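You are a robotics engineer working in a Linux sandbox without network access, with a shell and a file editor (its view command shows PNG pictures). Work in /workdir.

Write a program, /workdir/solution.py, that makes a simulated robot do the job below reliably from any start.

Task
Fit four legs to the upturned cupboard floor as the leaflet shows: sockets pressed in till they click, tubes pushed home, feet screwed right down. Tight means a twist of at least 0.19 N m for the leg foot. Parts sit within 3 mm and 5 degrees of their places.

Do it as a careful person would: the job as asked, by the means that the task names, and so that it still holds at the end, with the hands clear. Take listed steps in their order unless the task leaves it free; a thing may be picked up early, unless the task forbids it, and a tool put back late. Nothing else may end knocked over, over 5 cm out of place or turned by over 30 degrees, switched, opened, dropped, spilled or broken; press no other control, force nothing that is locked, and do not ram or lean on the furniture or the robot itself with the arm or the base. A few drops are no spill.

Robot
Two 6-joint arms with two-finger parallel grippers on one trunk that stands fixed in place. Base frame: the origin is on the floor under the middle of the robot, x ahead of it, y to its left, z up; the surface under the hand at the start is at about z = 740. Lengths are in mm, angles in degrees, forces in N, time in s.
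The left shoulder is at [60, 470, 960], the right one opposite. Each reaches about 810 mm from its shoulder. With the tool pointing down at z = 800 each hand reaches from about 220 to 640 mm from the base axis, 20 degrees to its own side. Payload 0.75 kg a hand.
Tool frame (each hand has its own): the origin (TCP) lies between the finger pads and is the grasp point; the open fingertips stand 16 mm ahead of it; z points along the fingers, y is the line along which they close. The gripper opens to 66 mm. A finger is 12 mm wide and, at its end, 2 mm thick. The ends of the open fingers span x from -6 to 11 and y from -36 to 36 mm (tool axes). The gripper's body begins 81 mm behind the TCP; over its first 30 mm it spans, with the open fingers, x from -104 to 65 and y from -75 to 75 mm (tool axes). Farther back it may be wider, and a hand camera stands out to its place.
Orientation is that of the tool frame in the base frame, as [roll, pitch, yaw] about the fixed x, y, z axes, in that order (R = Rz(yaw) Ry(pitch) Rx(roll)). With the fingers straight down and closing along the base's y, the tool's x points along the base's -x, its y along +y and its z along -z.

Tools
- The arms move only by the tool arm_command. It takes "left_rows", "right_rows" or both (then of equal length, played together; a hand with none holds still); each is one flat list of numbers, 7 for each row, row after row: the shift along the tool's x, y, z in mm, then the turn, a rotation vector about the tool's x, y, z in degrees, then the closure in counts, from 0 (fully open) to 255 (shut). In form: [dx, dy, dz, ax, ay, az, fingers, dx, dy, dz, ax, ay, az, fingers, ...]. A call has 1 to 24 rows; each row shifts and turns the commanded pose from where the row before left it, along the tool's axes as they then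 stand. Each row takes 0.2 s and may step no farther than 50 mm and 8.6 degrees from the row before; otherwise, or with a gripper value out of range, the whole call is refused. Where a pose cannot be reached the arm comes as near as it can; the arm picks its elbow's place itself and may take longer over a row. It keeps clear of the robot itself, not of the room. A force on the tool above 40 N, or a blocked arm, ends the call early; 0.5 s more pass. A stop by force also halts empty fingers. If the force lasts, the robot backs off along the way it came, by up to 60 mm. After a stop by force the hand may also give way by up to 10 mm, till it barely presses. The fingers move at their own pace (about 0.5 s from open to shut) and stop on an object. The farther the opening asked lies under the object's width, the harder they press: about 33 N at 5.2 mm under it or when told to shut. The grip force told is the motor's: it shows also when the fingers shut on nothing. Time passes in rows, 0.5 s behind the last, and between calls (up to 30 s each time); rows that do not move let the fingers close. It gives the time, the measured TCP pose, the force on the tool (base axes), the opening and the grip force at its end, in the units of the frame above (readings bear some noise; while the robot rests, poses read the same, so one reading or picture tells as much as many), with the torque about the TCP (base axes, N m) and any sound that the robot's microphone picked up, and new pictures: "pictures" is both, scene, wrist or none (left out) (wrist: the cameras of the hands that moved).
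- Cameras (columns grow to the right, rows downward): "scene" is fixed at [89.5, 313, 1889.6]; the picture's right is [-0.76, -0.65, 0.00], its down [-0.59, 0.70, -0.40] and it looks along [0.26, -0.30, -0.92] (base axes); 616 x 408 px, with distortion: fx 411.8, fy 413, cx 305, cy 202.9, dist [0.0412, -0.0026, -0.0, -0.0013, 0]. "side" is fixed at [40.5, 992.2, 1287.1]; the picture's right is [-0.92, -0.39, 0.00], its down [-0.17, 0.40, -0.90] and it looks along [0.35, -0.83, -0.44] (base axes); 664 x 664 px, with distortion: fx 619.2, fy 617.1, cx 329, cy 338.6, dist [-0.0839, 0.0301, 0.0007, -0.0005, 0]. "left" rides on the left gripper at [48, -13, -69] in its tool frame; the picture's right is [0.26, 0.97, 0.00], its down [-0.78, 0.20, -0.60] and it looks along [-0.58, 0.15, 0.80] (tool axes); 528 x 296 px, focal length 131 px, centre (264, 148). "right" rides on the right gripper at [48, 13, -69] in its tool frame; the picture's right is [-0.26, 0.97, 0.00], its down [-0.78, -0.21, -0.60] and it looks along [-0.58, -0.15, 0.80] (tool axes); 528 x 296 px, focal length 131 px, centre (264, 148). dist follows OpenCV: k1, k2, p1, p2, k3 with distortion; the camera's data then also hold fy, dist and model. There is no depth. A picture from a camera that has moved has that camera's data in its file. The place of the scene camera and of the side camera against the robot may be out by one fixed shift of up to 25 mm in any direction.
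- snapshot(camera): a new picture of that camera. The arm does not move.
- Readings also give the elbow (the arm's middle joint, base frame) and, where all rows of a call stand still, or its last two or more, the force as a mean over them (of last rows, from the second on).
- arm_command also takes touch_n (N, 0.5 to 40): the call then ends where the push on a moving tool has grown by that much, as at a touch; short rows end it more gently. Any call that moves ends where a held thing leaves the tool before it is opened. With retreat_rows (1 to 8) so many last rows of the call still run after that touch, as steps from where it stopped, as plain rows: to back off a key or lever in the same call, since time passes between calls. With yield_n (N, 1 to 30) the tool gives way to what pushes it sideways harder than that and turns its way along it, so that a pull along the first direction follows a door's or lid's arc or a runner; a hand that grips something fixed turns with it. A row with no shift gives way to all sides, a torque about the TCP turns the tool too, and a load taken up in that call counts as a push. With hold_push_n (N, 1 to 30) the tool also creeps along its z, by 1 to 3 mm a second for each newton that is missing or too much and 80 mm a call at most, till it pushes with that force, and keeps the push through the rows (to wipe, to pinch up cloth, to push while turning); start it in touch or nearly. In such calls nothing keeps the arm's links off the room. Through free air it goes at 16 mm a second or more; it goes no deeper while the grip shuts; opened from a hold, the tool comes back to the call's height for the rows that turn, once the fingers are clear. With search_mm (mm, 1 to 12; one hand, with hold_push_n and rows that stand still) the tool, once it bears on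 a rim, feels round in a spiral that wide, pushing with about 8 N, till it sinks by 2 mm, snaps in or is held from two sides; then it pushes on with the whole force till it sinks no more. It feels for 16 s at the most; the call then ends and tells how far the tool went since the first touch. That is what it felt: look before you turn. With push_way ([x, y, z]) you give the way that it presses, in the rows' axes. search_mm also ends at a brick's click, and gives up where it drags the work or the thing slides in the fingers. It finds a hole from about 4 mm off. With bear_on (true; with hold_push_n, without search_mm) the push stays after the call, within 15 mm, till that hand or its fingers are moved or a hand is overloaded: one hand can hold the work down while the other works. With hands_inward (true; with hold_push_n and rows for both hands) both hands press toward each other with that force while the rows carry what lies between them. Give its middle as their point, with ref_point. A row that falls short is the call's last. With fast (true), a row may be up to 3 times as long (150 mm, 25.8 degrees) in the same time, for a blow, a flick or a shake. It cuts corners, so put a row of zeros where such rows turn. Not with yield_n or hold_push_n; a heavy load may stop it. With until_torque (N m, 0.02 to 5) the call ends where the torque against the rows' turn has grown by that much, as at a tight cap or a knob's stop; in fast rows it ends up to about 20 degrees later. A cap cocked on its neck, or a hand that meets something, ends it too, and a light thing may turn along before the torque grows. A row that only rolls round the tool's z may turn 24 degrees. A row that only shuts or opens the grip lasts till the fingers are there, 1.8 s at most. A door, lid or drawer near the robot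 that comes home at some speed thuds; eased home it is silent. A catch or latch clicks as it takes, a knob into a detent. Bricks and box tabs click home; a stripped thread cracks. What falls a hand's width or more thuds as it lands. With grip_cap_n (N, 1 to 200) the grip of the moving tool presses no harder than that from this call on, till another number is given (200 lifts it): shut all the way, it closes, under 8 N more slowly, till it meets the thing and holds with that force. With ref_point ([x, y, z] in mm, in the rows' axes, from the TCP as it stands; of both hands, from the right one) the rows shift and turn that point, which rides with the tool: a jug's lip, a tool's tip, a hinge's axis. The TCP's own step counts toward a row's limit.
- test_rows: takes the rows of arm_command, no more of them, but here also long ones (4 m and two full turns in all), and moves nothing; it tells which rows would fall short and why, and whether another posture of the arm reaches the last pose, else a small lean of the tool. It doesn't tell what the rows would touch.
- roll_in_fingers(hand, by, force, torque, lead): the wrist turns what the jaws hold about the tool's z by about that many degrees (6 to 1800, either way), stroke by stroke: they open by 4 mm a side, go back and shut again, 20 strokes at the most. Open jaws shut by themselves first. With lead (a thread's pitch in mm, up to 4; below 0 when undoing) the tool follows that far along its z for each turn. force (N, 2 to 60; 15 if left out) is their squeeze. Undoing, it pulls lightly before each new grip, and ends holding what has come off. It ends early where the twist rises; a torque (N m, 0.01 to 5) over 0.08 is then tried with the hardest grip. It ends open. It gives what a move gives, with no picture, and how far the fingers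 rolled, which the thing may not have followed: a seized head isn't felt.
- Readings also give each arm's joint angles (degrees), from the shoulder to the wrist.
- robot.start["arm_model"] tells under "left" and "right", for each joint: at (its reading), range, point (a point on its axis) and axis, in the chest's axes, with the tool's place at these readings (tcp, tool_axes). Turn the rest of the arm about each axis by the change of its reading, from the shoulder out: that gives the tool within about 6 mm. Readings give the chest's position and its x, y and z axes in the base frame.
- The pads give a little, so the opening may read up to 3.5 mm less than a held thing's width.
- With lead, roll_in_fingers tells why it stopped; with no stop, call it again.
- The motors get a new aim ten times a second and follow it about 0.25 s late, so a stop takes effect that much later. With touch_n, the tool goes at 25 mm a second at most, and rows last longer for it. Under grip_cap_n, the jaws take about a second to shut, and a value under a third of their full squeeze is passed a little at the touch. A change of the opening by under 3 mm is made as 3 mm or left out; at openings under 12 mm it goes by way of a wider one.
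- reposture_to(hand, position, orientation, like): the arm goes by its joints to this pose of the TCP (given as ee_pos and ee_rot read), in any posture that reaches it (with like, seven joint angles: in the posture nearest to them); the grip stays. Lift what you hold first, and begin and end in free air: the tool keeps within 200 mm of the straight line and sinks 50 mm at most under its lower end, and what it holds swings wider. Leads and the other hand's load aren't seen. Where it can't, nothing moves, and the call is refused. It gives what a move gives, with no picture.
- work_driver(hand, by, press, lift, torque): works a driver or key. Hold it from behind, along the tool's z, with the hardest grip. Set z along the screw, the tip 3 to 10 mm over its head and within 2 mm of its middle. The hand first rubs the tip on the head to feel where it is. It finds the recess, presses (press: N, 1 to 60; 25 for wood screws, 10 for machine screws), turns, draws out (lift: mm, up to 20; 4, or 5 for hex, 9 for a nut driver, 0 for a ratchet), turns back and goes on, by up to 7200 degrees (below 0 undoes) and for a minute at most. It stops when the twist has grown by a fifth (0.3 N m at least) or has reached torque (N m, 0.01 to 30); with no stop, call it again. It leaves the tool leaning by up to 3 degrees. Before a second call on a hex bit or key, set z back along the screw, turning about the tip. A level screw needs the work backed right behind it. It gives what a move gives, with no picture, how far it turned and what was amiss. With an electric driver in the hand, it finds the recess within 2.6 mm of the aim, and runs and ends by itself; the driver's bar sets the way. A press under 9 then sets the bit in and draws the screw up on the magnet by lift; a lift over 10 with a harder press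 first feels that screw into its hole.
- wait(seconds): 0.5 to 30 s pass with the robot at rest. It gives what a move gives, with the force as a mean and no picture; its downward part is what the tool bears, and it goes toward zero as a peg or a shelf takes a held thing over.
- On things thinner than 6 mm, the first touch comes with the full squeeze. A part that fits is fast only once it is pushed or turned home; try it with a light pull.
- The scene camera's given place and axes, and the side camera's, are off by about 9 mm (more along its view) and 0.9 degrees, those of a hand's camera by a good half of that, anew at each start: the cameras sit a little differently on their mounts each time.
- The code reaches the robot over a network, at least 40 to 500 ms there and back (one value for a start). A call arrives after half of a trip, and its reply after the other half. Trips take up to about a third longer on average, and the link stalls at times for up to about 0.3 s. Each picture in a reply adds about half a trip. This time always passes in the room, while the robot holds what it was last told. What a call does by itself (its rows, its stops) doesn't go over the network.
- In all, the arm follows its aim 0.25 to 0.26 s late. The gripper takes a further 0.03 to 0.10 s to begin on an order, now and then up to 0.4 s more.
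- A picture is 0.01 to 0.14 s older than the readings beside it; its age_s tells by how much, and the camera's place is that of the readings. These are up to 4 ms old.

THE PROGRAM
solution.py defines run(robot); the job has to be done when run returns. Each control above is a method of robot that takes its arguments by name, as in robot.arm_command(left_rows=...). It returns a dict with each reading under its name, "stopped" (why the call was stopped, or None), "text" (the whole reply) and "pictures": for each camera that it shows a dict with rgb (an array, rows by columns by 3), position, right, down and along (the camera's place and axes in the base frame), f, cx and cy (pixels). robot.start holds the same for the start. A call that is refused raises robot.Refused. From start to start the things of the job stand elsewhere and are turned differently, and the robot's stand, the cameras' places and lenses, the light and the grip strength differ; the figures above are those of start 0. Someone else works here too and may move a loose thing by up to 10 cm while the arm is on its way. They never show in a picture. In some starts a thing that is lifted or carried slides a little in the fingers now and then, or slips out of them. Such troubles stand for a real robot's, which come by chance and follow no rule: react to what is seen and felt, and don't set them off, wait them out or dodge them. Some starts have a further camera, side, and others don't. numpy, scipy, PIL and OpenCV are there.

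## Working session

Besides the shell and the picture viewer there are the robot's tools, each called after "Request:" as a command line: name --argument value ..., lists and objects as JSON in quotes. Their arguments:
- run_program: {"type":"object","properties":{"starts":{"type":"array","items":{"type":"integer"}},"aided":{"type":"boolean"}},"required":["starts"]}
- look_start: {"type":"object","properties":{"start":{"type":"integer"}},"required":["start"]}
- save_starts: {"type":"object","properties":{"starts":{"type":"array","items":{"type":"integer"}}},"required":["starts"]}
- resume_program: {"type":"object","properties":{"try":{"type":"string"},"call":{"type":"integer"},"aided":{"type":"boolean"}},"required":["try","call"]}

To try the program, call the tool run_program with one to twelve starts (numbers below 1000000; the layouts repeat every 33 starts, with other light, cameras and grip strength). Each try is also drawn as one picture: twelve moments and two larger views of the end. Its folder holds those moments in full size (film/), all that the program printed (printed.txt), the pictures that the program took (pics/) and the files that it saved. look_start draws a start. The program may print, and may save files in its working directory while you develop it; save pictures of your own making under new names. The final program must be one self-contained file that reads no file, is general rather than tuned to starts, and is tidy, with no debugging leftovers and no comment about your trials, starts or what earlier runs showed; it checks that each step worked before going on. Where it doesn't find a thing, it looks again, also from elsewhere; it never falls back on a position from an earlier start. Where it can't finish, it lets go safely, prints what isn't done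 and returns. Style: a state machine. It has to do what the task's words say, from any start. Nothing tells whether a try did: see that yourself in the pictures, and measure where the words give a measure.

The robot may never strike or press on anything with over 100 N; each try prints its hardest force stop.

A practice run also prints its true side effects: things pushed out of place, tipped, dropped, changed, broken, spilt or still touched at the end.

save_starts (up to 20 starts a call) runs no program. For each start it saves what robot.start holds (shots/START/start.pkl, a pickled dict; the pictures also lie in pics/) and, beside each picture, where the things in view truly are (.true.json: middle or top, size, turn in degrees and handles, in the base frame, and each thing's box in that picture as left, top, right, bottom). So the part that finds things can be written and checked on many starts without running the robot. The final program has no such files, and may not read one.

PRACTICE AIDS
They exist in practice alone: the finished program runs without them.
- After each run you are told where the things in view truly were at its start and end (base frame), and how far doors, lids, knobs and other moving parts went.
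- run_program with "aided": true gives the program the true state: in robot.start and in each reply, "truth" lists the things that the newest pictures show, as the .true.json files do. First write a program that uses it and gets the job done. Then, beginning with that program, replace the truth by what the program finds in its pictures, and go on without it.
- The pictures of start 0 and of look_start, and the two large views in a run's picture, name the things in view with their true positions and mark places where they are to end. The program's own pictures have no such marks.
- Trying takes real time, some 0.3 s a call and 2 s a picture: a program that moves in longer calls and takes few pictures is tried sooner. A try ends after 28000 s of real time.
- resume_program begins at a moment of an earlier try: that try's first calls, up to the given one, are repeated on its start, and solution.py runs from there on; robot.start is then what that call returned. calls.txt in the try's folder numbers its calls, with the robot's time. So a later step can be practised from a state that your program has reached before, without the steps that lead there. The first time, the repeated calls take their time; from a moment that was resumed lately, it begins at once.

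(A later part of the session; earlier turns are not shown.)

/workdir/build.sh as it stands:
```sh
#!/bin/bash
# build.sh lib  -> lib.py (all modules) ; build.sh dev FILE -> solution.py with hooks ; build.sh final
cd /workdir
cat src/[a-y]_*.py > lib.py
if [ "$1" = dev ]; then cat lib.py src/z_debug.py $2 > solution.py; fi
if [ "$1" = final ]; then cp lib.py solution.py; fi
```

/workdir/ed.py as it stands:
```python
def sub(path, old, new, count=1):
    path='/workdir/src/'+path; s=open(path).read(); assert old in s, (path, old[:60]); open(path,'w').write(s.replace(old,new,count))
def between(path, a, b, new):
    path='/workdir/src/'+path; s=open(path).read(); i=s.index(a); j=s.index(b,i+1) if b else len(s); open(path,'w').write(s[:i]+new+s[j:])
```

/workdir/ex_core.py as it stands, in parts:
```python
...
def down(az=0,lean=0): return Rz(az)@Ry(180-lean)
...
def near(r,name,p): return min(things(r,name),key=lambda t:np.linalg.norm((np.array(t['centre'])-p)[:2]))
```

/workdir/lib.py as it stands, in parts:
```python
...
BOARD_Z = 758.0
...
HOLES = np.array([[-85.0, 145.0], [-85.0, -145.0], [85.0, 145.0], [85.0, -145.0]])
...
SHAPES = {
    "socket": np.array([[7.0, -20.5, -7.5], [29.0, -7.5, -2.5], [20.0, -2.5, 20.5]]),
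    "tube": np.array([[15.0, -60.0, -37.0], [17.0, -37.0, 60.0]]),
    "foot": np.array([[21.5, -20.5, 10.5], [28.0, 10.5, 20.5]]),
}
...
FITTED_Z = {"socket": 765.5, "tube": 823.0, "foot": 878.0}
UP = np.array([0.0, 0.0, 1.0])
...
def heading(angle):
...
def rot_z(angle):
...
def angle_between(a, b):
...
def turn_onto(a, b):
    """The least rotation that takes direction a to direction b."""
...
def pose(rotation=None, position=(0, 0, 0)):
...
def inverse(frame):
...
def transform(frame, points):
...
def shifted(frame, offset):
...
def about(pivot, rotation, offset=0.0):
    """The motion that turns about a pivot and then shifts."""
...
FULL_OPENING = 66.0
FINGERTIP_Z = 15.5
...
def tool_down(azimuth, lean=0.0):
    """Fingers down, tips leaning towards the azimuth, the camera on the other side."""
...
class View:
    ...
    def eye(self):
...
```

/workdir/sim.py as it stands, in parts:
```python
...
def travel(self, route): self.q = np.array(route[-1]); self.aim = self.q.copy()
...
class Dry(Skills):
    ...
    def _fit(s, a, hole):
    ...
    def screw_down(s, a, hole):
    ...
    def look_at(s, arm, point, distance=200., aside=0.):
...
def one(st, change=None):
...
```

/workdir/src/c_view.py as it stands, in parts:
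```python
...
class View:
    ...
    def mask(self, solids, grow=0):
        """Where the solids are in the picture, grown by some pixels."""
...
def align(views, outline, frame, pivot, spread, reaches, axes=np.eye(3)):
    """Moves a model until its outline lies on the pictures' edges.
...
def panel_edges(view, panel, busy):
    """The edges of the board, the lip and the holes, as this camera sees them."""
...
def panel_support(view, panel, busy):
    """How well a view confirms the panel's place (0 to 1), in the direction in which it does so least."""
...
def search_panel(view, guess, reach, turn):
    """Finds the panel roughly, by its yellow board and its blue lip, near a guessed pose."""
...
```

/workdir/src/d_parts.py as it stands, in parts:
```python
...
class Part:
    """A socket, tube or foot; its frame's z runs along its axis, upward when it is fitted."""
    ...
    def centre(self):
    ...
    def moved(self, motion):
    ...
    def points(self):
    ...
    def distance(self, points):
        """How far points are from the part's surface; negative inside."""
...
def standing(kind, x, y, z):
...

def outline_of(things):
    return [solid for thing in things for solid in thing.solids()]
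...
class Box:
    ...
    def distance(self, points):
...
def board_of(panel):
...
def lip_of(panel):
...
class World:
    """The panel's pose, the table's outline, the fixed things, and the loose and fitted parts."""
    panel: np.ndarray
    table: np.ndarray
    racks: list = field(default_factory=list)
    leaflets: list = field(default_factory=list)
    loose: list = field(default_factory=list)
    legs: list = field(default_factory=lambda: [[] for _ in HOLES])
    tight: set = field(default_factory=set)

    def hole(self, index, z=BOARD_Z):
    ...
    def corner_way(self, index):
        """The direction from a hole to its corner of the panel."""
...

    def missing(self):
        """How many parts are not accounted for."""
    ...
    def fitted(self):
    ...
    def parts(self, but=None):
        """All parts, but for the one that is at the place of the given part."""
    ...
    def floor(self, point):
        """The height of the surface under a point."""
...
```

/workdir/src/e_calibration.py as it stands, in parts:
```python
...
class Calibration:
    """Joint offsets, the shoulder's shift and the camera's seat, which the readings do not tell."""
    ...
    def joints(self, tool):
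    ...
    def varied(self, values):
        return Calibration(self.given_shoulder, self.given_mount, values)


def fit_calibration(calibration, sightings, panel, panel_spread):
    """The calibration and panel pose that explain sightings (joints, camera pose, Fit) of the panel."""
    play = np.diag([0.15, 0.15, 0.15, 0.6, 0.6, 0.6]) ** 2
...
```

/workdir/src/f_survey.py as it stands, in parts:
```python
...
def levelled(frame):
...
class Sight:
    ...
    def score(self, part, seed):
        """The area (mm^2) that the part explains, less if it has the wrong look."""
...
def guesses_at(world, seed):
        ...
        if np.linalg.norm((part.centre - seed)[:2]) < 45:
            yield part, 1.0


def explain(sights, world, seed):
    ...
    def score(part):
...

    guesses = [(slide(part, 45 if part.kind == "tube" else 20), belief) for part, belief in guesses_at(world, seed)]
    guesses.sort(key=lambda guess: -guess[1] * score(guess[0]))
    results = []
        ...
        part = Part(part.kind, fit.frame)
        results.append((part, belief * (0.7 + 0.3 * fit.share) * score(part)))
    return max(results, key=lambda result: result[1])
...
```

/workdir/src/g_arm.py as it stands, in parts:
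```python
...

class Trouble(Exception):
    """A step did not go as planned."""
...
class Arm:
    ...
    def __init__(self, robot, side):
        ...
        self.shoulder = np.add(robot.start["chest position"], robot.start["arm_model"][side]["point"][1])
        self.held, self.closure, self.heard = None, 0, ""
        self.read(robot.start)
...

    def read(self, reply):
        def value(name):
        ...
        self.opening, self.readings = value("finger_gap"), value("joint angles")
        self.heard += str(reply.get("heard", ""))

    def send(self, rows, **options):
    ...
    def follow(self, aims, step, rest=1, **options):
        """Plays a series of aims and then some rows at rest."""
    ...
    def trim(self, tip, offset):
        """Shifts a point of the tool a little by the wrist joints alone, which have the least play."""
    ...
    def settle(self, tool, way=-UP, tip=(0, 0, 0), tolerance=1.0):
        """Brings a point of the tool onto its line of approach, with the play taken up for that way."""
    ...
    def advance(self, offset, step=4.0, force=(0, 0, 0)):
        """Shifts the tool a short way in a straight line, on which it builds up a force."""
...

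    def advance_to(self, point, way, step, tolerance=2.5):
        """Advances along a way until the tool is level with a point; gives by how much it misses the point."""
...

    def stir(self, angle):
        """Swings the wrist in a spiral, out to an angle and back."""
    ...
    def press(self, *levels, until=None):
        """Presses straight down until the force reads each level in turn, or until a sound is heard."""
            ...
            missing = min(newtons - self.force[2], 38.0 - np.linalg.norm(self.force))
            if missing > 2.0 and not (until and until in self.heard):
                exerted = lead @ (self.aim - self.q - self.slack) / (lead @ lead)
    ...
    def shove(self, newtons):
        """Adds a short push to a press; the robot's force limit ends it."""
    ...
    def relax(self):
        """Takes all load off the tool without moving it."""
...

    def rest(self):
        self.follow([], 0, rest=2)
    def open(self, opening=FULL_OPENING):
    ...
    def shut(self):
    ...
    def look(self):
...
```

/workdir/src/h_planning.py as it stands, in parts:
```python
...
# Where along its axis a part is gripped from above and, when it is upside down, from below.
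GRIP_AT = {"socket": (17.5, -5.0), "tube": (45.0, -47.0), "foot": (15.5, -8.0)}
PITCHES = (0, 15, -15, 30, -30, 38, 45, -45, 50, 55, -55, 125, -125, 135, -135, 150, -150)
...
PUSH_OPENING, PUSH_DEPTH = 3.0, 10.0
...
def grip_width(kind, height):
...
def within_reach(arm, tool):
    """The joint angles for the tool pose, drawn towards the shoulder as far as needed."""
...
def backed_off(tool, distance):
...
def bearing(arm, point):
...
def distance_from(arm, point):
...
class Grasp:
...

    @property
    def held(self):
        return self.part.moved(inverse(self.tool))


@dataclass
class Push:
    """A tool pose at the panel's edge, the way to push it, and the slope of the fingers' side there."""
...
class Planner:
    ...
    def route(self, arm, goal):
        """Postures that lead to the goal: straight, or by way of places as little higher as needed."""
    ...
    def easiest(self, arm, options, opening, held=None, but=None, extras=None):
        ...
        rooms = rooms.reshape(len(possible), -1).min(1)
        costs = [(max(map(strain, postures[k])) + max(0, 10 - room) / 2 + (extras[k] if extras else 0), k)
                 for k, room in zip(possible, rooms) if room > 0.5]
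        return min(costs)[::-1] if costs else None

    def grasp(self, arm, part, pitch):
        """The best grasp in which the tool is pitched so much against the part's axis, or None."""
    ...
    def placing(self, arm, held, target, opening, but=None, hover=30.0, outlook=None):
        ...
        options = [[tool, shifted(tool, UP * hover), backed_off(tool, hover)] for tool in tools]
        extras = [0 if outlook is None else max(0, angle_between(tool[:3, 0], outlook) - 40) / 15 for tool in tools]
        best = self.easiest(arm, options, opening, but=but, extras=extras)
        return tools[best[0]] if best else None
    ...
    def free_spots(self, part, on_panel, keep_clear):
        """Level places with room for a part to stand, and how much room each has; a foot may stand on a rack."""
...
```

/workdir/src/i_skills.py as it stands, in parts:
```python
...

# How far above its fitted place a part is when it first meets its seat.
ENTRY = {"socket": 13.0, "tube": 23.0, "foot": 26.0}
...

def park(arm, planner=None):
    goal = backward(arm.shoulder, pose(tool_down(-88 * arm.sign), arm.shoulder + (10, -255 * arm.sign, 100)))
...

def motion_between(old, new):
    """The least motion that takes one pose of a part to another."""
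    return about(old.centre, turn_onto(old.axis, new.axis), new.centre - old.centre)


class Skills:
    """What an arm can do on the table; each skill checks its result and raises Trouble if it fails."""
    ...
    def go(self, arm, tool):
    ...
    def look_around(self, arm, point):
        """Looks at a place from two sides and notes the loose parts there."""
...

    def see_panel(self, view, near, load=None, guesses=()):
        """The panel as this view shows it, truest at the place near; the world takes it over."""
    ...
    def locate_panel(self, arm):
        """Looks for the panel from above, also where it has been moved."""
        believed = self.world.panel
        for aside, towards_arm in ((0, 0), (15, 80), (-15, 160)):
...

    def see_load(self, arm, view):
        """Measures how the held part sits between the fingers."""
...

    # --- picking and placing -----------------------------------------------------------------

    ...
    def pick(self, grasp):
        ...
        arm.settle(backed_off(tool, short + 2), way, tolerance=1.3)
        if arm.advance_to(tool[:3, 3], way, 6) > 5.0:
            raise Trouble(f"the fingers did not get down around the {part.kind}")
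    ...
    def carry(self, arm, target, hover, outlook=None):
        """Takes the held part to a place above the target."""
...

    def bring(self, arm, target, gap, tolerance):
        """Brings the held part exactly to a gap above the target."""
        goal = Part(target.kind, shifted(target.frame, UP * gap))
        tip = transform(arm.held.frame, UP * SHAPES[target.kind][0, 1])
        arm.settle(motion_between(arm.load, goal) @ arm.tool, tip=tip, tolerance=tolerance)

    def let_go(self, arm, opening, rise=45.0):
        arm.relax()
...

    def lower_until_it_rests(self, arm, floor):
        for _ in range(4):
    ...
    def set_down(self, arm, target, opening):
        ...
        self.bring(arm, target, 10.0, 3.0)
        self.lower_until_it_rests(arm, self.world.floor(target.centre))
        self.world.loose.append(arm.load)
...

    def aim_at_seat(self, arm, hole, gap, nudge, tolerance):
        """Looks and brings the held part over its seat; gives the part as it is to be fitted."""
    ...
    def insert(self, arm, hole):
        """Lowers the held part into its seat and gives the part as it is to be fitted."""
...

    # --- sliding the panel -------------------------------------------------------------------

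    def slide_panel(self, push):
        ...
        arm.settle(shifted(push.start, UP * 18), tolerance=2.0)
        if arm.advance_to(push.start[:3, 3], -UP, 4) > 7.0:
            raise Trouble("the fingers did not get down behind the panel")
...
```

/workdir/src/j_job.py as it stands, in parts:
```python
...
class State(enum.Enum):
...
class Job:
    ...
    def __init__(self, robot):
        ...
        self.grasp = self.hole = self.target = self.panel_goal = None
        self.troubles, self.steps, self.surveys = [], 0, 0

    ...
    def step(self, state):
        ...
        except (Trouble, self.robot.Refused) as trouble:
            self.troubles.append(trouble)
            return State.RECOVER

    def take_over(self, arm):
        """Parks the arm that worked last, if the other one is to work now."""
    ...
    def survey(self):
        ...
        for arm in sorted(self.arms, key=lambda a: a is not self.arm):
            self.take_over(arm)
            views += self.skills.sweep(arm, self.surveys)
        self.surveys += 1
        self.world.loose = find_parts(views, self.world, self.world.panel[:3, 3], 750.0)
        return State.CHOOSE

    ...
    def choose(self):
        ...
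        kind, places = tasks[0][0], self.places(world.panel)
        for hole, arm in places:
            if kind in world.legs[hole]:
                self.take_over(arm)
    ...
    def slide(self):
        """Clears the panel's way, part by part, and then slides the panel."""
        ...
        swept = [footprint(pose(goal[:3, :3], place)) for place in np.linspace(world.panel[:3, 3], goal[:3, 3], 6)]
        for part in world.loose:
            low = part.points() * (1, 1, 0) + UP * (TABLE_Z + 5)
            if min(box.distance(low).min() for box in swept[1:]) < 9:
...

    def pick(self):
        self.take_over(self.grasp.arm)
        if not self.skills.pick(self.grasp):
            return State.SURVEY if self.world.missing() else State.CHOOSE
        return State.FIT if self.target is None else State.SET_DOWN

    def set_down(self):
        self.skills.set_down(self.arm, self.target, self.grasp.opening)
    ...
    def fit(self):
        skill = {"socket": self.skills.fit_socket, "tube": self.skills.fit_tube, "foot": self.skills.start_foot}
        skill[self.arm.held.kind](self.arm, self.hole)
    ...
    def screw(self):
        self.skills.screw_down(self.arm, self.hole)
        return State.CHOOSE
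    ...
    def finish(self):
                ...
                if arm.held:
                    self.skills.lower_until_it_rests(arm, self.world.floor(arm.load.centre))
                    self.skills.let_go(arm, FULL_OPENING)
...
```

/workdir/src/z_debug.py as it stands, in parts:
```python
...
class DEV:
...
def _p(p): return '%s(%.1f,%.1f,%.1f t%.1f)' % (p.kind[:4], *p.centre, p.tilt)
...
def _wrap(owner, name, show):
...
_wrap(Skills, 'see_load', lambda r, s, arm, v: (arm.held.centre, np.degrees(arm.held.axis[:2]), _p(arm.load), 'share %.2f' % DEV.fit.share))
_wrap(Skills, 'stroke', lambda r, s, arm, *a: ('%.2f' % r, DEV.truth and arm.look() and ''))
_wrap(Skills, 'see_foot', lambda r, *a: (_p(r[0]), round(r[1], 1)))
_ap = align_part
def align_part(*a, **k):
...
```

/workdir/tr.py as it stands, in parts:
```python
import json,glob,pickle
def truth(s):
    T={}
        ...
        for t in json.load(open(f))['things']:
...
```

```bash
cd /workdir; grep -c 'stir<' runs/029_start*/log.txt; grep -c '=== FIT' runs/029_start*/log.txt; grep -h -B4 -A3 'stir<' runs/029_start{0,13,19,8,9}/log.txt | grep -v 'TRUE\|see_' | cut -c1-135 | head -50
```

```text
runs/029_start0/log.txt:1
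runs/029_start13/log.txt:2
runs/029_start18/log.txt:0
runs/029_start19/log.txt:10
runs/029_start8/log.txt:3
runs/029_start9/log.txt:2
runs/029_start0/log.txt:9
runs/029_start13/log.txt:10
runs/029_start18/log.txt:1
runs/029_start19/log.txt:10
runs/029_start8/log.txt:10
runs/029_start9/log.txt:11
 265  514.1 r trim<settle                P  451.3  -78.3 898.5 z  -0.4  -0.8 q6  -55 F  -7.0  -7.6  -1.0 M  0.04 e [ 0.1 -0.7 -0.5 -0.1
 266  515.4 r trim<settle                P  453.1  -76.9 897.5 z   0.1  -0.7 q6  -55 F  -5.9  -6.2  -0.7 M  0.07 e [ 0.1 -0.9 -0.3  0.1
 267  517.3 r advance<insert             P  455.0  -75.0 890.6 z   0.5  -0.2 q6  -55 F   7.2   6.9   8.8 M  0.08 e [ 0.1 -0.9  0.5  0.0
 268  522.8 r stir<insert                P  451.5  -73.8 887.5 z   0.4  -0.3 q6  -55 F   2.7   3.3   5.7 M  0.03 e [-0.2 -0.7 -0.4  0.1
 269  525.1 r advance<fit_tube           P  451.4  -73.7 871.3 z   0.1  -0.5 q6  -55 F   0.4   0.6   4.7 M -0.06 e [-0.2 -0.9  0.3 -0.0
 270  526.8 r press<fit_tube             P  451.4  -73.9 867.8 z   0.1  -0.5 q6  -55 F   3.3   3.4  13.6 M  0.00 e [ 0.1  0.4  0.1  0.1
 271  529.1 r press<fit_tube             P  451.9  -73.9 867.7 z   0.1  -0.3 q6  -55 F   5.0   4.2  27.3 M  0.02 e [ 0.2  2.1  1.2 -0.0
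--
 118  277.2 l hook<settle                P  456.7  219.2 803.4 z   0.5  -0.3 q6   53 F   0.3  -0.8   1.6 M  0.04 e [ 0.0 -0.6  0.1 -0.1
 119  278.8 l trim<settle                P  453.2  220.2 802.1 z  -0.4  -0.1 q6   53 F  -1.2   0.1   2.2 M  0.11 e [ 0.0 -0.6 -0.0 -0.3
 120  280.3 l trim<settle                P  454.3  218.8 801.4 z  -0.0  -0.5 q6   53 F   1.6  -1.3   1.4 M  0.00 e [ 0.0 -0.6 -0.2 -0.1
 121  282.6 l advance<insert             P  455.0  218.0 791.5 z   0.2  -0.7 q6   53 F   0.3   0.2   7.3 M  0.09 e [ 0.0 -0.1 -0.1 -0.1
 122  288.4 l stir<insert                P  453.5  218.7 789.1 z  -0.0  -0.7 q6   53 F  -3.2   1.8   5.5 M -0.01 e [ 0.1 -0.2 -0.4  0.0
 123  290.2 l press<fit_socket           P  453.8  218.8 788.5 z  -0.1  -0.8 q6   53 F   2.0  -1.6  10.3 M  0.03 e [-0.1  0.4  0.4  0.1
 124  292.2 l press<fit_socket           P  453.7  218.8 786.1 z  -0.1  -0.8 q6   53 F   3.7  -2.7  10.9 M  0.00 e [-0.0  0.5  0.5  0.1
 125  294.1 l press<fit_socket           P  453.8  219.0 785.0 z  -0.1  -0.8 q6   53 F  -2.8   1.9  15.2 M  0.00 e [-0.1  0.7  0.6  0.1
--
 192  434.1 r trim<settle                P  453.1  -72.4 799.7 z  -1.0   0.6 q6  -57 F  -8.7  -9.1   1.3 M  0.07 e [ 0.2 -0.8 -0.6 -0.1
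 193  435.6 r trim<settle                P  454.9  -71.4 799.5 z  -0.4   0.9 q6  -57 F  -0.9  -1.9   1.3 M  0.07 e [ 0.2 -0.8 -0.6  0.1
 194  437.2 r trim<settle                P  453.9  -71.2 799.2 z  -0.6   0.8 q6  -57 F   1.7   1.5   0.4 M  0.05 e [ 0.1 -0.9 -0.6  0.2
 195  439.2 r advance<insert             P  454.9  -69.3 794.7 z  -0.3   1.4 q6  -57 F  -2.5  -3.4   7.9 M -0.01 e [ 0.1 -0.3 -0.5 -0.0
 196  445.0 r stir<insert                P  456.5  -67.6 794.7 z   0.2   1.8 q6  -57 F   3.8   3.7   6.8 M  0.05 e [ 0.1 -0.3 -0.5  0.0
 197  447.5 r advance<insert             P  454.3  -68.8 805.7 z  -0.6   1.0 q6  -57 F   1.8   1.1  -5.3 M  0.05 e [ 0.0 -2.4 -0.9 -0.0
 198  448.7 r look<aim_at_seat           P  454.5  -68.6 806.2 z  -0.5   1.0 q6  -57 F   1.2   1.0  -5.1 M  0.03 e [ 0.0 -2.3 -0.9  0.1
--
 177  357.2 l trim<settle                P  279.9  -52.6 801.4 z   0.7   1.0 q6  -83 F  -3.4   7.2   1.4 M  0.05 e [ 0.4 -0.4 -0.9  0.0
 178  358.5 l trim<settle                P  279.7  -54.5 799.6 z   0.6   0.5 q6  -83 F  -1.7   2.8   1.0 M  0.11 e [ 0.4 -0.6 -0.8 -0.1
 179  360.7 l advance<insert             P  280.5  -56.4 792.8 z   0.9  -0.0 q6  -83 F  -0.1  -0.4   5.8 M  0.02 e [ 0.4 -0.0 -0.5 -0.1
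 180  366.2 l stir<insert                P  281.5  -55.3 787.2 z   0.5   0.1 q6  -83 F   0.7  -1.0   2.8 M -0.04 e [ 0.1 -0.5 -0.6  0.3
 181  368.5 l press<fit_socket           P  282.2  -55.3 784.6 z   0.3   0.0 q6  -83 F  -3.6   8.4  11.6 M  0.05 e [0.3 0.6 0.1 0.1 0.2
 182  370.2 l press<fit_socket           P  282.2  -55.3 784.2 z   0.2   0.1 q6  -83 F  -0.1  -0.4  13.8 M  0.05 e [ 0.3  0.8  0.4  0.1
 183  372.0 l press<fit_socket           P  282.2  -55.2 780.0 z   0.3  -0.1 q6  -83 F   0.2   0.1  16.2 M -0.03 e [0.3 1.7 0.3 0.1 0.6
--
 225  453.8 r hook<settle                P  451.0  -66.8 803.2 z  -0.4   1.2 q6  -57 F   3.3   3.4   2.3 M -0.07 e [ 0.4 -0.7 -0.3 -0.1
 226  455.1 r trim<settle                P  448.6  -68.2 801.9 z  -0.8   0.7 q6  -57 F  -2.7  -3.9   1.2 M  0.06 e [ 0.3 -0.7 -0.6  0.0
 227  456.4 r trim<settle                P  450.1  -66.9 802.1 z  -0.4   1.1 q6  -57 F  -3.2  -3.9   1.7 M -0.05 e [ 0.3 -0.6 -0.6 -0.0
 228  458.5 r advance<insert             P  451.9  -64.7 794.3 z   0.1   1.5 q6  -57 F   6.3   5.8   9.4 M -0.06 e [ 0.3 -0.1 -0.2  0.1
 229  464.0 r stir<insert                P  452.1  -63.7 794.3 z   0.3   2.0 q6  -57 F   3.6   3.3   8.8 M -0.02 e [ 0.2  0.0 -0.5 -0.1
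 230  466.3 r advance<insert             P  450.6  -64.8 801.3 z  -0.6   0.9 q6  -57 F   0.1  -0.2  -5.5 M  0.01 e [ 0.2 -2.8 -0.4  0.0
 231  467.2 r look<aim_at_seat           P  450.7  -64.6 801.7 z  -0.6   1.0 q6  -57 F   0.0  -0.0  -4.7 M  0.00 e [ 0.2 -2.7 -0.4 -0.1
--
 232  470.9 r hook<settle                P  450.7  -78.0 810.7 z   0.8   1.7 q6  -58 F   2.3   2.4   1.6 M  0.05 e [ 0.3 -0.4 -0.9  0.1
 233  473.2 r hook<settle                P  450.0  -77.0 804.7 z  -0.1   1.2 q6  -58 F   2.4   2.6   2.6 M  0.02 e [ 0.3 -0.3 -0.8  0.0
 234  475.5 r advance<insert             P  451.2  -74.5 794.4 z   0.4   1.6 q6  -57 F  -4.4  -7.1  11.0 M  0.00 e [ 0.2  0.2 -0.3  0.1
 235  481.0 r stir<insert                P  450.5  -72.5 794.7 z   0.5   1.6 q6  -57 F  -6.5  -6.6   9.3 M -0.02 e [-0.0  0.0 -0.1  0.1
 236  483.4 r advance<insert             P  447.4  -74.9 799.0 z  -0.5   0.7 q6  -57 F   0.6   0.4  -5.8 M -0.03 e [-0.1 -2.4 -1.2  0.1
 237  484.3 r look<aim_at_seat           P  447.6  -74.8 799.4 z  -0.4   0.8 q6  -57 F   0.3   0.5  -4.9 M -0.06 e [-0.1 -2.3 -1.3  0.1
--
 238  488.3 r hook<settle                P  455.2  -51.3 808.3 z  -0.2   2.9 q6  -57 F   1.0  -0.6   1.8 M -0.02 e [ 0.3 -0.5 -0.7 -0.0
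 239  490.6 r hook<settle                P  452.2  -49.3 799.6 z  -0.4   2.5 q6  -57 F  -2.1  -4.0   3.2 M -0.01 e [ 0.3 -0.6 -0.7  0.0
```

```bash
cd /workdir; python3 - <<'E'
from ed import *
# --- arm
sub('g_arm.py', 'self.held, self.closure, self.heard = None, 0, ""', 'self.held, self.closure, self.sound = None, 0, None')
sub('g_arm.py', '''        self.heard += str(reply.get("heard", ""))
''', '''        for sound in (CLICK, UNCLICK):
            if sound in str(reply.get("heard", "")):
                self.sound = sound
''')
sub('g_arm.py', '''class Trouble(Exception):''', '''# What the microphone tells when a socket clicks in and when it is levered out.
CLICK, UNCLICK = "snap", "pop"


class Trouble(Exception):''')
between('g_arm.py', '    def advance_to(', '    def stir(', '''    def advance_to(self, tool, way, stage, tip=(0, 0, 0), tolerance=1.5):
        """Steers a point of the tool to its place in stages, until it is there or held up; gives the miss."""
        def miss():
            return transform(tool, tip) - transform(self.tool, tip)

        behind = 0.0
        for _ in range(14):
            rest = miss() @ way
            if rest < 1.5 or behind > 6.0 or self.force[2] > 15.0:
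                break
            length = rest / np.ceil(rest / stage)
            self.advance(way * length)
            behind += miss() @ way - (rest - length)
            aside = miss() - (miss() @ way) * way
            if behind < 4.5 and np.linalg.norm(aside) > tolerance:
                self.trim(tip, aside)
        return np.linalg.norm(miss())

    def lower(self, distance):
        """Goes straight down until the tool is held up, so far at the most."""
        self.advance_to(shifted(self.tool, -UP * distance), -UP, 5.0, tolerance=np.inf)

''')
sub('g_arm.py', 'not (until and until in self.heard)', 'not (until and self.sound == until)')
sub('g_arm.py', '''    def rest(self):''', '''    def twist(self, angle, torque):
        """Rolls from a slack wrist; tells whether the torque grew by so much before the angle was made."""
        self.roll(self.q[5] - self.aim[5])
        try:
            self.follow([self.aim + (0, 0, 0, 0, 0, share * angle) for share in (0.2, 0.4, 0.6, 0.8, 1)], 1, rest=2,
                        until_torque=torque)
        except Stopped as stop:
            if "torque grew" in str(stop):
                return True
            raise
        return False

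    def rest(self):''')
# --- calibration
sub('e_calibration.py', '''        return Calibration(self.given_shoulder, self.given_mount, values)
''', '''        return Calibration(self.given_shoulder, self.given_mount, values)

    def raised(self, height):
        return self.varied(self.values + height * np.eye(15)[8])
''')
# --- world
sub('d_parts.py', '''    """The panel's pose, the table's outline, the fixed things, and the loose and fitted parts."""''',
 '''    """The panel's pose, the table's outline, the fixed things, and the loose and fitted parts.

    strokes counts the turns given to each foot, seated and tight hold the legs whose feet have got
    so far, and mishaps the tool poses at which something went wrong.
    """''')
sub('d_parts.py', '''    tight: set = field(default_factory=set)
''', '''    strokes: collections.Counter = field(default_factory=collections.Counter)
    seated: set = field(default_factory=set)
    tight: set = field(default_factory=set)
    mishaps: list = field(default_factory=list)
''')
sub('d_parts.py', '''    def missing(self):''', '''    def like(self, part):
        """The loose part that is about where and as this one is, or None."""
        for other in self.loose:
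            if (other.kind == part.kind and np.linalg.norm(other.centre - part.centre) < 12
                    and angle_between(other.axis, part.axis) < 12):
                return other
        return None

    def missing(self):''')
# --- survey
sub('f_survey.py', "            yield part, 1.0\n", "            yield part, 1.08\n")
sub('f_survey.py', '''    guesses = [(slide(''', '''    def plausibility(part):
        blocks = [lip_of(world.panel)] + [board_of(world.panel)] * (world.floor(part.centre) != BOARD_Z)
        return np.interp(min(block.distance(part.points()).min() for block in blocks), (-9, -4), (0.6, 1.0))

    guesses = [(slide(''')
sub('f_survey.py', "guesses.sort(key=lambda guess: -guess[1] * score(guess[0]))", "guesses.sort(key=lambda guess: -guess[1] * plausibility(guess[0]) * score(guess[0]))")
sub('f_survey.py', "belief * (0.7 + 0.3 * fit.share) * score(part)", "belief * plausibility(part) * (0.7 + 0.3 * fit.share) * score(part)")
# --- planning
sub('h_planning.py', '"socket": (17.5, -5.0)', '"socket": (19.0, -5.0)')
sub('h_planning.py', '''        costs = [(max(map(strain, postures[k])) + max(0, 10 - room) / 2 + (extras[k] if extras else 0), k)
                 for k, room in zip(possible, rooms) if room > 0.5]
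        return min(costs)[::-1] if costs else None
''', '''        costs = [(max(map(strain, postures[k])) + max(0, 10 - room) / 2 + self.ill_luck(options[k][0])
                  + (extras[k] if extras else 0), k) for k, room in zip(possible, rooms) if room > 0.5]
        return min(costs)[::-1] if costs else None

    def ill_luck(self, tool):
        """A cost for tool poses like those at which something went wrong."""
        return 3.0 * sum(np.linalg.norm((tool - mishap)[:3, 3]) < 70 and angle_between(tool[:3, 0], mishap[:3, 0]) < 25
                         for mishap in self.world.mishaps)
''')
sub('h_planning.py', '''        extras = [0 if outlook is None else max(0, angle_between(tool[:3, 0], outlook) - 40) / 15 for tool in tools]
''', '''        sides = [tool[:3, :2] @ arm.calibration.given_mount[:2, 3] for tool in tools]
        extras = [0 if outlook is None else max(0, angle_between(side, outlook) - 15) / 12 for side in sides]
''')
E
python3 - <<'E'
import sys; sys.path.insert(0,'/workdir')
from ed import *
f='i_skills.py'
between(f, '# How far above its fitted place', 'def park', '''# How far above its fitted place a part is when it first meets its seat, and how far it then slips in.
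ENTRY = {"socket": 13.0, "tube": 23.0, "foot": 26.0}
FREE_WAY = {"socket": 5.0, "tube": 23.0, "foot": 14.0}
HOVER = 7.0

# A foot's thread, the roll of one stroke, and the growth of the torque (N m) that shows it tight.
THREAD_DEPTH = 12.0
STROKE = 315.0
TIGHT_TORQUE = 0.14
MOST_STROKES = 12


''')
between(f, '    def see_panel(', '    def see_load(', '''    def see_panel(self, view, near, load=None, guess=None):
        """The panel as this view shows it, truest at the place near, or None; the world takes it over."""
        busy = view.blocked | view.mask(outline_of(self.world.parts() + ([load] if load else [])), grow=3)
        pivot, believed = np.array([*near[:2], BOARD_Z]), self.world.panel
        starts = [shifted(believed, (x, y, 0)) for x in (0, -10, 10) for y in (0, -10, 10)]
        options = []
        for start in starts + ([] if guess is None else [guess]):
            fit = align([view], lambda v, frame: panel_edges(v, frame, busy), start, pivot,
                        (0.4, 0.4, 2, 8, 8, 2), (7, 5, 3, 2, 2))
            shift = transform(fit.frame @ inverse(believed), pivot) - pivot
            support = panel_support(view, fit.frame, busy)
            if support > 0.4 and fit.share > 0.6 and abs(shift[2]) < 6:
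                options.append((support + fit.share - 0.01 * min(np.linalg.norm(shift), 20), fit.frame))
        if not options:
            return None
        frame = max(options, key=lambda option: option[0])[1]
        self.world.panel = levelled(frame)
        return frame

    def locate_panel(self, arm):
        """Looks for the panel from above, also where it has been moved."""
        believed, load = self.world.panel, None
        for aside, towards_arm in ((0, 0), (15, 80), (-15, 160)):
            point = transform(believed, (-30, towards_arm * arm.sign, 0))
            if view := self.look_at(arm, point, 230.0, aside):
                guess = search_panel(view, believed, 180, 18)
                if self.see_panel(view, point, arm.held and arm.load, guess) is not None:
                    return
        raise Trouble("the panel is not in sight")

'''.replace('believed, load = self.world.panel, None','believed = self.world.panel'))
sub(f, '''    # --- picking and placing ---''', '''    def feel_height(self, arm):
        """Touches a bare place with the shut fingers and corrects the arm's height by it."""
        spots, rooms = self.planner.free_spots(standing("tube", 0, 0, 0), True, ())
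        radii = distance_from(arm, spots)
        costs = np.abs(radii - 470) + 9 * np.maximum(0, radii - 570) + np.maximum(0, 80 - rooms) - 8 * spots[:, 2]
        spot = spots[np.argmin(costs)]
        tool = pose(tool_down(bearing(arm, spot)), spot + UP * FINGERTIP_Z)
        arm.open(PUSH_OPENING)
        arm.travel(self.planner.route(arm, within_reach(arm, shifted(tool, UP * 190))))
        self.go(arm, shifted(tool, UP * 22))
        arm.settle(shifted(tool, UP * 12), tolerance=3.0)
        arm.lower(24.0)
        arm.press(11)
        error = arm.tool[2, 3] - tool[2, 3]
        if abs(error) < 7.0:
            arm.calibration = arm.calibration.raised(-error)
        arm.relax()
        arm.advance(UP * 40, 12)
        arm.travel([within_reach(arm, shifted(tool, UP * 190))])
        arm.open()

    # --- picking and placing ---''')
between(f, '        for part in world.loose:\n            if (part.kind == planned.kind', '    def pick(', '''        if world.like(planned) is None:
            self.look_around(arm, planned.centre)
            if world.like(planned):
                self.go(arm, backed_off(grasp.tool, 55))
        return world.like(planned)

''')
sub(f, "if arm.advance_to(tool[:3, 3], way, 6) > 5.0:", "if arm.advance_to(tool, way, 9.0) > 5.0:")
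sub(f, "if arm.advance_to(push.start[:3, 3], -UP, 4) > 7.0:", "if arm.advance_to(push.start, -UP, 9.0, tolerance=3.0) > 7.0:")
between(f, '    def bring(', '    def let_go(', '''    def bring(self, arm, target, gap, tolerance):
        """Brings the held part exactly to a gap above the target."""
        arm.settle(shifted(arm.tool_for(target), UP * gap), tip=arm.tip, tolerance=tolerance)

''')
between(f, '    def lower_until_it_rests(', '    def set_down(', '''    def lower_until_it_rests(self, arm):
        gap = arm.load.points()[:, 2].min() - self.world.floor(arm.load.centre)
        if gap > 20:
            arm.advance(-UP * (gap - 15), 8)
        arm.lower(min(gap, 20) + 18)

''')
sub(f, "self.lower_until_it_rests(arm, self.world.floor(target.centre))", "self.lower_until_it_rests(arm)")
sub('j_job.py', "self.skills.lower_until_it_rests(arm, self.world.floor(arm.load.centre))", "self.skills.lower_until_it_rests(arm)")
between(f, '    def aim_at_seat(', '    # --- sliding the panel', '''    def see_target(self, arm, hole):
        """Looks at the held part and its seat; gives the part as it is to be fitted."""
        kind = arm.held.kind
        for _ in range(3):
            view = arm.look()
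            self.see_load(arm, view)
            panel = self.see_panel(view, self.world.hole(hole), arm.load)
            if panel is not None:
                return standing(kind, *transform(panel, (*HOLES[hole], FITTED_Z[kind] - BOARD_Z)))
            self.world.mishaps.append(arm.tool)
            self.locate_panel(arm)
            self.carry_to_seat(arm, hole)
        raise Trouble("the seat is not in plain sight")

    def carry_to_seat(self, arm, hole):
        kind = arm.held.kind
        above = standing(kind, *self.world.hole(hole, FITTED_Z[kind] + ENTRY[kind]))
        self.carry(arm, above, 24.0, self.world.corner_way(hole))

    def fit(self, arm, hole):
        """Lowers the held part into its seat, a little aside at each new try, and pushes it home."""
        kind = arm.held.kind
        push_home = {"socket": self.press_socket, "tube": self.push_tube, "foot": self.start_foot}[kind]
        self.carry_to_seat(arm, hole)
        self.bring(arm, self.see_target(arm, hole), ENTRY[kind] + HOVER + 1, 3.0)
        for nudge in [np.zeros(3)] * 2 + [1.8 * heading(angle) for angle in range(0, 360, 72)]:
            seat = self.see_target(arm, hole)
            entry = Part(kind, shifted(seat.frame, nudge + UP * ENTRY[kind]))
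            self.bring(arm, entry, HOVER, 1.2)
            arm.advance_to(shifted(arm.tool_for(entry), UP * 1.5), -UP, 4.0, arm.tip, 0.8)
            if kind == "socket":
                arm.sound = None
            for attempt in range(2):
                if attempt:
                    arm.stir(1.1)
                arm.lower(arm.load.centre[2] - entry.centre[2] + FREE_WAY[kind] + 4.0)
                inside = arm.load.centre[2] < entry.centre[2] - FREE_WAY[kind] / 2
                if inside:
                    break
            if push_home(arm, seat, inside):
                self.world.legs[hole].append(kind)
                self.keep_clicked(arm)
                self.let_go(arm, min(FULL_OPENING, arm.opening + 21))
                return
            arm.relax()
            arm.advance(UP * (entry.centre[2] + HOVER + 6 - arm.load.centre[2]), 6)
        raise Trouble(f"the {kind} does not go into its seat")

    def press_socket(self, arm, _seat, inside):
        arm.press(14, 22, 29, 36, until=CLICK)
        for extra in (12, 24) if inside else ():
            if arm.sound != CLICK:
                arm.press(20, 34, until=CLICK)
                arm.shove(extra)
        return arm.sound == CLICK

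    def push_tube(self, arm, seat, inside):
        if inside:
            arm.press(15, 28)
        return arm.load.centre[2] < seat.centre[2] + 3.0

    def start_foot(self, arm, seat, inside):
        if inside:
            arm.press(12)
        return arm.load.centre[2] < seat.centre[2] + THREAD_DEPTH + 4.0

    def keep_clicked(self, arm):
        """Presses on the gripped leg if its socket has been levered out."""
        if arm.sound == UNCLICK:
            arm.sound = None
            self.press_socket(arm, None, True)

    # --- screwing ----------------------------------------------------------------------------

    def see_foot(self, arm, hole):
        """Looks down on the foot of a leg, with the board behind it; gives it and its height above its place."""
        world = self.world
        for turn in (0, 60, -60):
            above = world.hole(hole, FITTED_Z["foot"] + THREAD_DEPTH + GRIP_AT["foot"][0] + 26)
            way = rot_z(turn) @ world.corner_way(hole)
            roll = (bearing(arm, above) - np.degrees(np.arctan2(way[1], way[0]))) % 360 - 180
            tool = pose(tool_down(bearing(arm, above)) @ rot_z(np.clip(roll, -STROKE / 2, STROKE / 2)), above)
            self.go(arm, tool)
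            arm.settle(tool, tolerance=3.0)
            view = arm.look()
            panel = self.see_panel(view, world.hole(hole))
            place = transform(world.panel if panel is None else panel, (*HOLES[hole], FITTED_Z["foot"] - BOARD_Z))
            others = [part for part in world.parts() if np.linalg.norm(part.centre - place) > 70]
            fits = [align_part([view], standing("foot", *(place + UP * height)), outline_of(others + [lip_of(world.panel)]),
                               (0.5, 0.5, 0.5, 4, 4, 4), (6, 4, 3, 2, 2)) for height in np.linspace(0, THREAD_DEPTH, 3)]
            fit = max(fits, key=lambda f: f.share)
            if fit.share > 0.5:
                return Part("foot", fit.frame), fit.frame[2, 3] - place[2]
        if not world.strokes[hole]:
            world.legs[hole].remove("foot")
        raise Trouble("the foot is not on its tube")

    def grip_foot(self, arm, foot, roll):
        """Grips a foot on its tube from above, on its axis and with the hand rolled so far."""
        grip = transform(foot.frame, UP * GRIP_AT["foot"][0])
        tool = pose(tool_down(bearing(arm, grip)) @ rot_z(roll), grip)
        arm.roll(arm.calibration.joints(tool)[5] - arm.q[5])
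        arm.settle(backed_off(tool, 26), tolerance=1.2)
        if arm.advance_to(tool, -UP, 9.0, tolerance=1.0) > 4.0:
            raise Trouble("the fingers did not get down around the foot")
        arm.shut()
        if not -4.5 < arm.opening - grip_width("foot", GRIP_AT["foot"][0]) < 2.5:
            raise Trouble("the fingers did not close on the foot as they should")

    def screw(self, arm, hole):
        """Gives a foot one stroke: a long one while it runs down its thread, then a short, hard one.

        The tube is loose in its socket and only takes the twist while it is pressed down.
        """
        world = self.world
        arm.open()
        foot, height = self.see_foot(arm, hole)
        world.strokes[hole] += 1
        if hole in world.seated and height < THREAD_DEPTH / 2:
            world.seated.remove(hole)
            self.grip_foot(arm, foot, np.clip(arm.q[5] - 20, -STROKE / 2, STROKE / 2 - 110))
            arm.press(22, 34)
            arm.roll(45)
            if arm.twist(60, TIGHT_TORQUE):
                world.tight.add(hole)
        else:
            self.grip_foot(arm, foot, -STROKE / 2)
            arm.press(18)
            before = arm.tool[2, 3]
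            arm.roll(STROKE)
            if before - arm.tool[2, 3] < 2.3:
                world.seated.add(hole)
        self.keep_clicked(arm)
        self.let_go(arm, FULL_OPENING, 30.0)
        if world.strokes[hole] >= MOST_STROKES and hole not in world.tight:
            print(f"Not sure: the foot of leg {hole + 1} may not be tight")
            world.tight.add(hole)

''')
between(f, 'def motion_between', 'class Skills', '')
sub('d_parts.py', '''def outline_of(things):''', '''def motion_between(old, new):
    """The least motion that takes one pose of a part to another."""
    return about(old.centre, turn_onto(old.axis, new.axis), new.centre - old.centre)


def outline_of(things):''')
sub('g_arm.py', '''    @property
    def grips(self):''', '''    @property
    def tip(self):
        """The lower end of the held part in the tool's frame."""
        return transform(self.held.frame, UP * SHAPES[self.held.kind][0, 1])

    @property
    def grips(self):''')
sub('g_arm.py', '''    def read(self, reply):''', '''    def tool_for(self, target):
        """The nearest tool pose in which the held part is at a target."""
        return motion_between(self.load, target) @ self.tool

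    def read(self, reply):''')
j='j_job.py'
sub(j, '''            self.troubles.append(trouble)
''', '''            self.troubles.append(trouble)
            if self.world:
                self.world.mishaps.append(self.arm.tool)
''')
sub(j, '''            self.take_over(arm)
            views +=''', '''            self.take_over(arm)
            if arm not in self.levelled:
                self.levelled.append(arm)
                self.skills.feel_height(arm)
            views +=''')
sub(j, "self.troubles, self.steps, self.surveys = [], 0, 0", "self.troubles, self.levelled, self.steps, self.surveys = [], [], 0, 0")
sub(j, '''        if not self.skills.pick(self.grasp):
''', '''        if not self.skills.pick(self.grasp):
            self.world.mishaps.append(self.grasp.tool)
''')
between(j, '        skill = {"socket"', '        return State.CHOOSE', '        self.skills.fit(self.arm, self.hole)\n')
sub(j, "self.skills.screw_down(self.arm, self.hole)", "self.skills.screw(self.arm, self.hole)")
z='z_debug.py'
sub(z, "_wrap(Skills, 'stroke', lambda r, s, arm, *a: ('%.2f' % r, DEV.truth and arm.look() and ''))\n", "_wrap(Arm, 'twist', lambda r, *a: r)\n_wrap(Calibration, 'raised', lambda r, c, h: round(h, 2))\n")
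sub(z, "(_p(r[0]), round(r[1], 1)))", "(_p(r[0]), '%.1f' % r[1], 'share %.2f' % DEV.fit.share))")
E
grep -n 'heard\|aim_at_seat\|motion_between' src/*.py | grep -v z_debug; ./build.sh dev d1.py; cat d1.py; python3 -c "import lib"; grep -n 'Skills\|def ' sim.py | head -30
```

```text
src/d_parts.py:95:def motion_between(old, new):
src/g_arm.py:60:        return motion_between(self.load, target) @ self.tool
src/g_arm.py:70:            if sound in str(reply.get("heard", "")):
src/g_arm.py:207:        """Presses straight down until the force reads each level in turn, or until a sound is heard."""
src/i_skills.py:184:        tool = motion_between(grasp.part, upright_if_nearly(part)) @ grasp.tool
DEV.most = 3
7:    def __init__(s, st): s.start = start(st)
8:def travel(self, route): self.q = np.array(route[-1]); self.aim = self.q.copy()
10:def _open(s, o=66.): s.held = None; s.opening = o; s.closure = 0
12:def put(arm, tool): arm.q = arm.calibration.joints(tool)
13:class Dry(Skills):
15:    def pick(s, g):
19:    def set_down(s, a, target, opening):
21:    def _fit(s, a, hole):
26:    def screw_down(s, a, hole):
30:    def locate_panel(s, a): s.look_at(a, s.world.panel[:3, 3], 230.)
31:    def slide_panel(s, p):
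34:    def look_at(s, arm, point, distance=200., aside=0.):
36:def world_of(st, rng, front=-183):
46:def one(st, change=None):
```

```bash
cd /workdir; python3 - <<'E'
from ed import *
sub('j_job.py', '''        for hole, arm in places:
            if kind in world.legs[hole]:''', '''        for hole, arm in sorted(places, key=lambda place: distance_from(place[1], world.hole(place[0]))):
            if kind in world.legs[hole]:''')
E
sed -n 13,35p sim.py
```

```text
class Dry(Skills):
    log = []
    def pick(s, g):
        a = g.arm; a.open(g.opening); s.go(a, backed_off(g.tool, 55))
        part = min(s.world.loose, key=lambda p: np.linalg.norm(p.centre - g.part.centre)); s.world.loose.remove(part)
        a.held = g.held; a.opening = g.width; a.closure = 255; put(a, shifted(g.tool, UP * 30)); s.log.append('%s%s%s' % (a.side[0].upper(), part.kind[0], '(%d)' % g.pitch if g.pitch else '')); return True
    def set_down(s, a, target, opening):
        s.carry(a, target, 28.); put(a, backed_off(shifted(a.tool, -UP * 28), 45)); s.world.loose.append(target); a.open(opening); s.log[-1] += '>' + ('t' if target.tilt > 1 else '')
    def _fit(s, a, hole):
        k = a.held.kind; s.carry(a, standing(k, *s.world.hole(hole, FITTED_Z[k] + ENTRY[k])), 24., s.world.corner_way(hole))
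        ang = angle_between(a.tool[:3, 0], s.world.corner_way(hole))
        put(a, shifted(a.tool, UP * (45 - 24 - ENTRY[k] + (4 if k == 'foot' else 0)))); a.open(); s.world.legs[hole].append(k); s.log[-1] += '%d' % hole + ('!%d' % ang if ang > 70 else '')
    fit_socket = fit_tube = start_foot = _fit
    def screw_down(s, a, hole):
        grip = s.world.hole(hole, FITTED_Z['foot'] + 12 + 15.5); tool = pose(tool_down(bearing(a, grip)) @ rot_z(-STROKE / 2), grip)
        if reach(a, backed_off(tool, 36)) is None: s.log[-1] += 'NOREACH'
        s.go(a, backed_off(tool, 36)); s.world.tight.add(hole)
    def locate_panel(s, a): s.look_at(a, s.world.panel[:3, 3], 230.)
    def slide_panel(s, p):
        a = p.arm; a.open(PUSH_OPENING); s.go(a, shifted(p.start, UP * 35)); put(a, shifted(p.end, UP * 35))
        c = transform(s.world.panel, CENTRE_OF_WEIGHT); tip = transform(p.tool, UP * 15); s.world.panel = about(c, rot_z(np.degrees(np.cross(tip - c, p.way)[2] / TURNING_AREA)), p.way) @ s.world.panel; s.log.append('slide%s%s(l%d s%d y%d r%d)' % (a.side[0].upper(), (s.world.panel - s.home)[:2, 3].round().astype(int).tolist(), angle_between(p.tool[:3, 2], -UP), p.slope, (p.end - s.world.panel)[1, 3], yaw_of(s.world.panel)))
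    def look_at(s, arm, point, distance=200., aside=0.):
        arm.look = lambda: None; return super().look_at(arm, point, distance, aside)
```

```bash
cd /workdir; python3 - <<'E'
s=open('sim.py').read()
s=s.replace("def _fit(s, a, hole):","def fit(s, a, hole):").replace("    fit_socket = fit_tube = start_foot = _fit\n","    def feel_height(s, a): pass\n").replace("def screw_down(","def screw(")
s=s.replace("ang = angle_between(a.tool[:3, 0], s.world.corner_way(hole))","ang = angle_between(a.tool[:3, :2] @ a.calibration.given_mount[:2, 3], s.world.corner_way(hole))").replace("if ang > 70","if ang > 35")
open('sim.py','w').write(s)
E
./build.sh dev d1.py; OMP_NUM_THREADS=1 python3 sim.py 0 25 28 26 2>&1 | cut -c1-400
```

```text
 0 [460  70] n12 6s slideL[-90, 0](l30 s42 y-10 r0) Ls2 Ls0 Ls> Rs3 Ls(38)> Rs1 Rt3 Rt1 Rt> Lt2 Rt(30)> Lt0 Lf2 Rf3 Lf0 Rf1 slideL[0, 0](l6 s22 y-13 r0) OK
25 [410  20] n12 5s Ls0 Ls2 Ls> Rs1 Ls(15)> Rs3 Rt1 Rt3 Rt> Lt0 Rt(45)> Lt2 Rf3 Rf1 Lf2 Lf0 OK
28 [410  20] n12 5s Ls0 Ls2 Ls> Rs1 Ls> Rs3!133 Rt3 Rt1 Rt> Lt0 Rt(30)> Lt2 Rf3 Lf2 Rf1 Lf0 OK
26 [510 170] n12 21s Ls2 Ls0 Ls(-30)> Ls1!45 Rt> slideL[-165, 25](l36 s52 y-36 r0) Ls(30)> Ls3 Rt(-45)> Lt3 slideL[-105, 11](l30 s51 y20 r0) Rt1 Rt(15)> Lt0 Rt(30)> Lt2 Lf2 Lf0 Rf> Lf(30)> Lf1 slideL[-165, 25](l12 s32 y-54 r0) Rf(38)> Lf(38)> Lf3 slideL[0, 0](l30 s51 y0 r1) OK
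```

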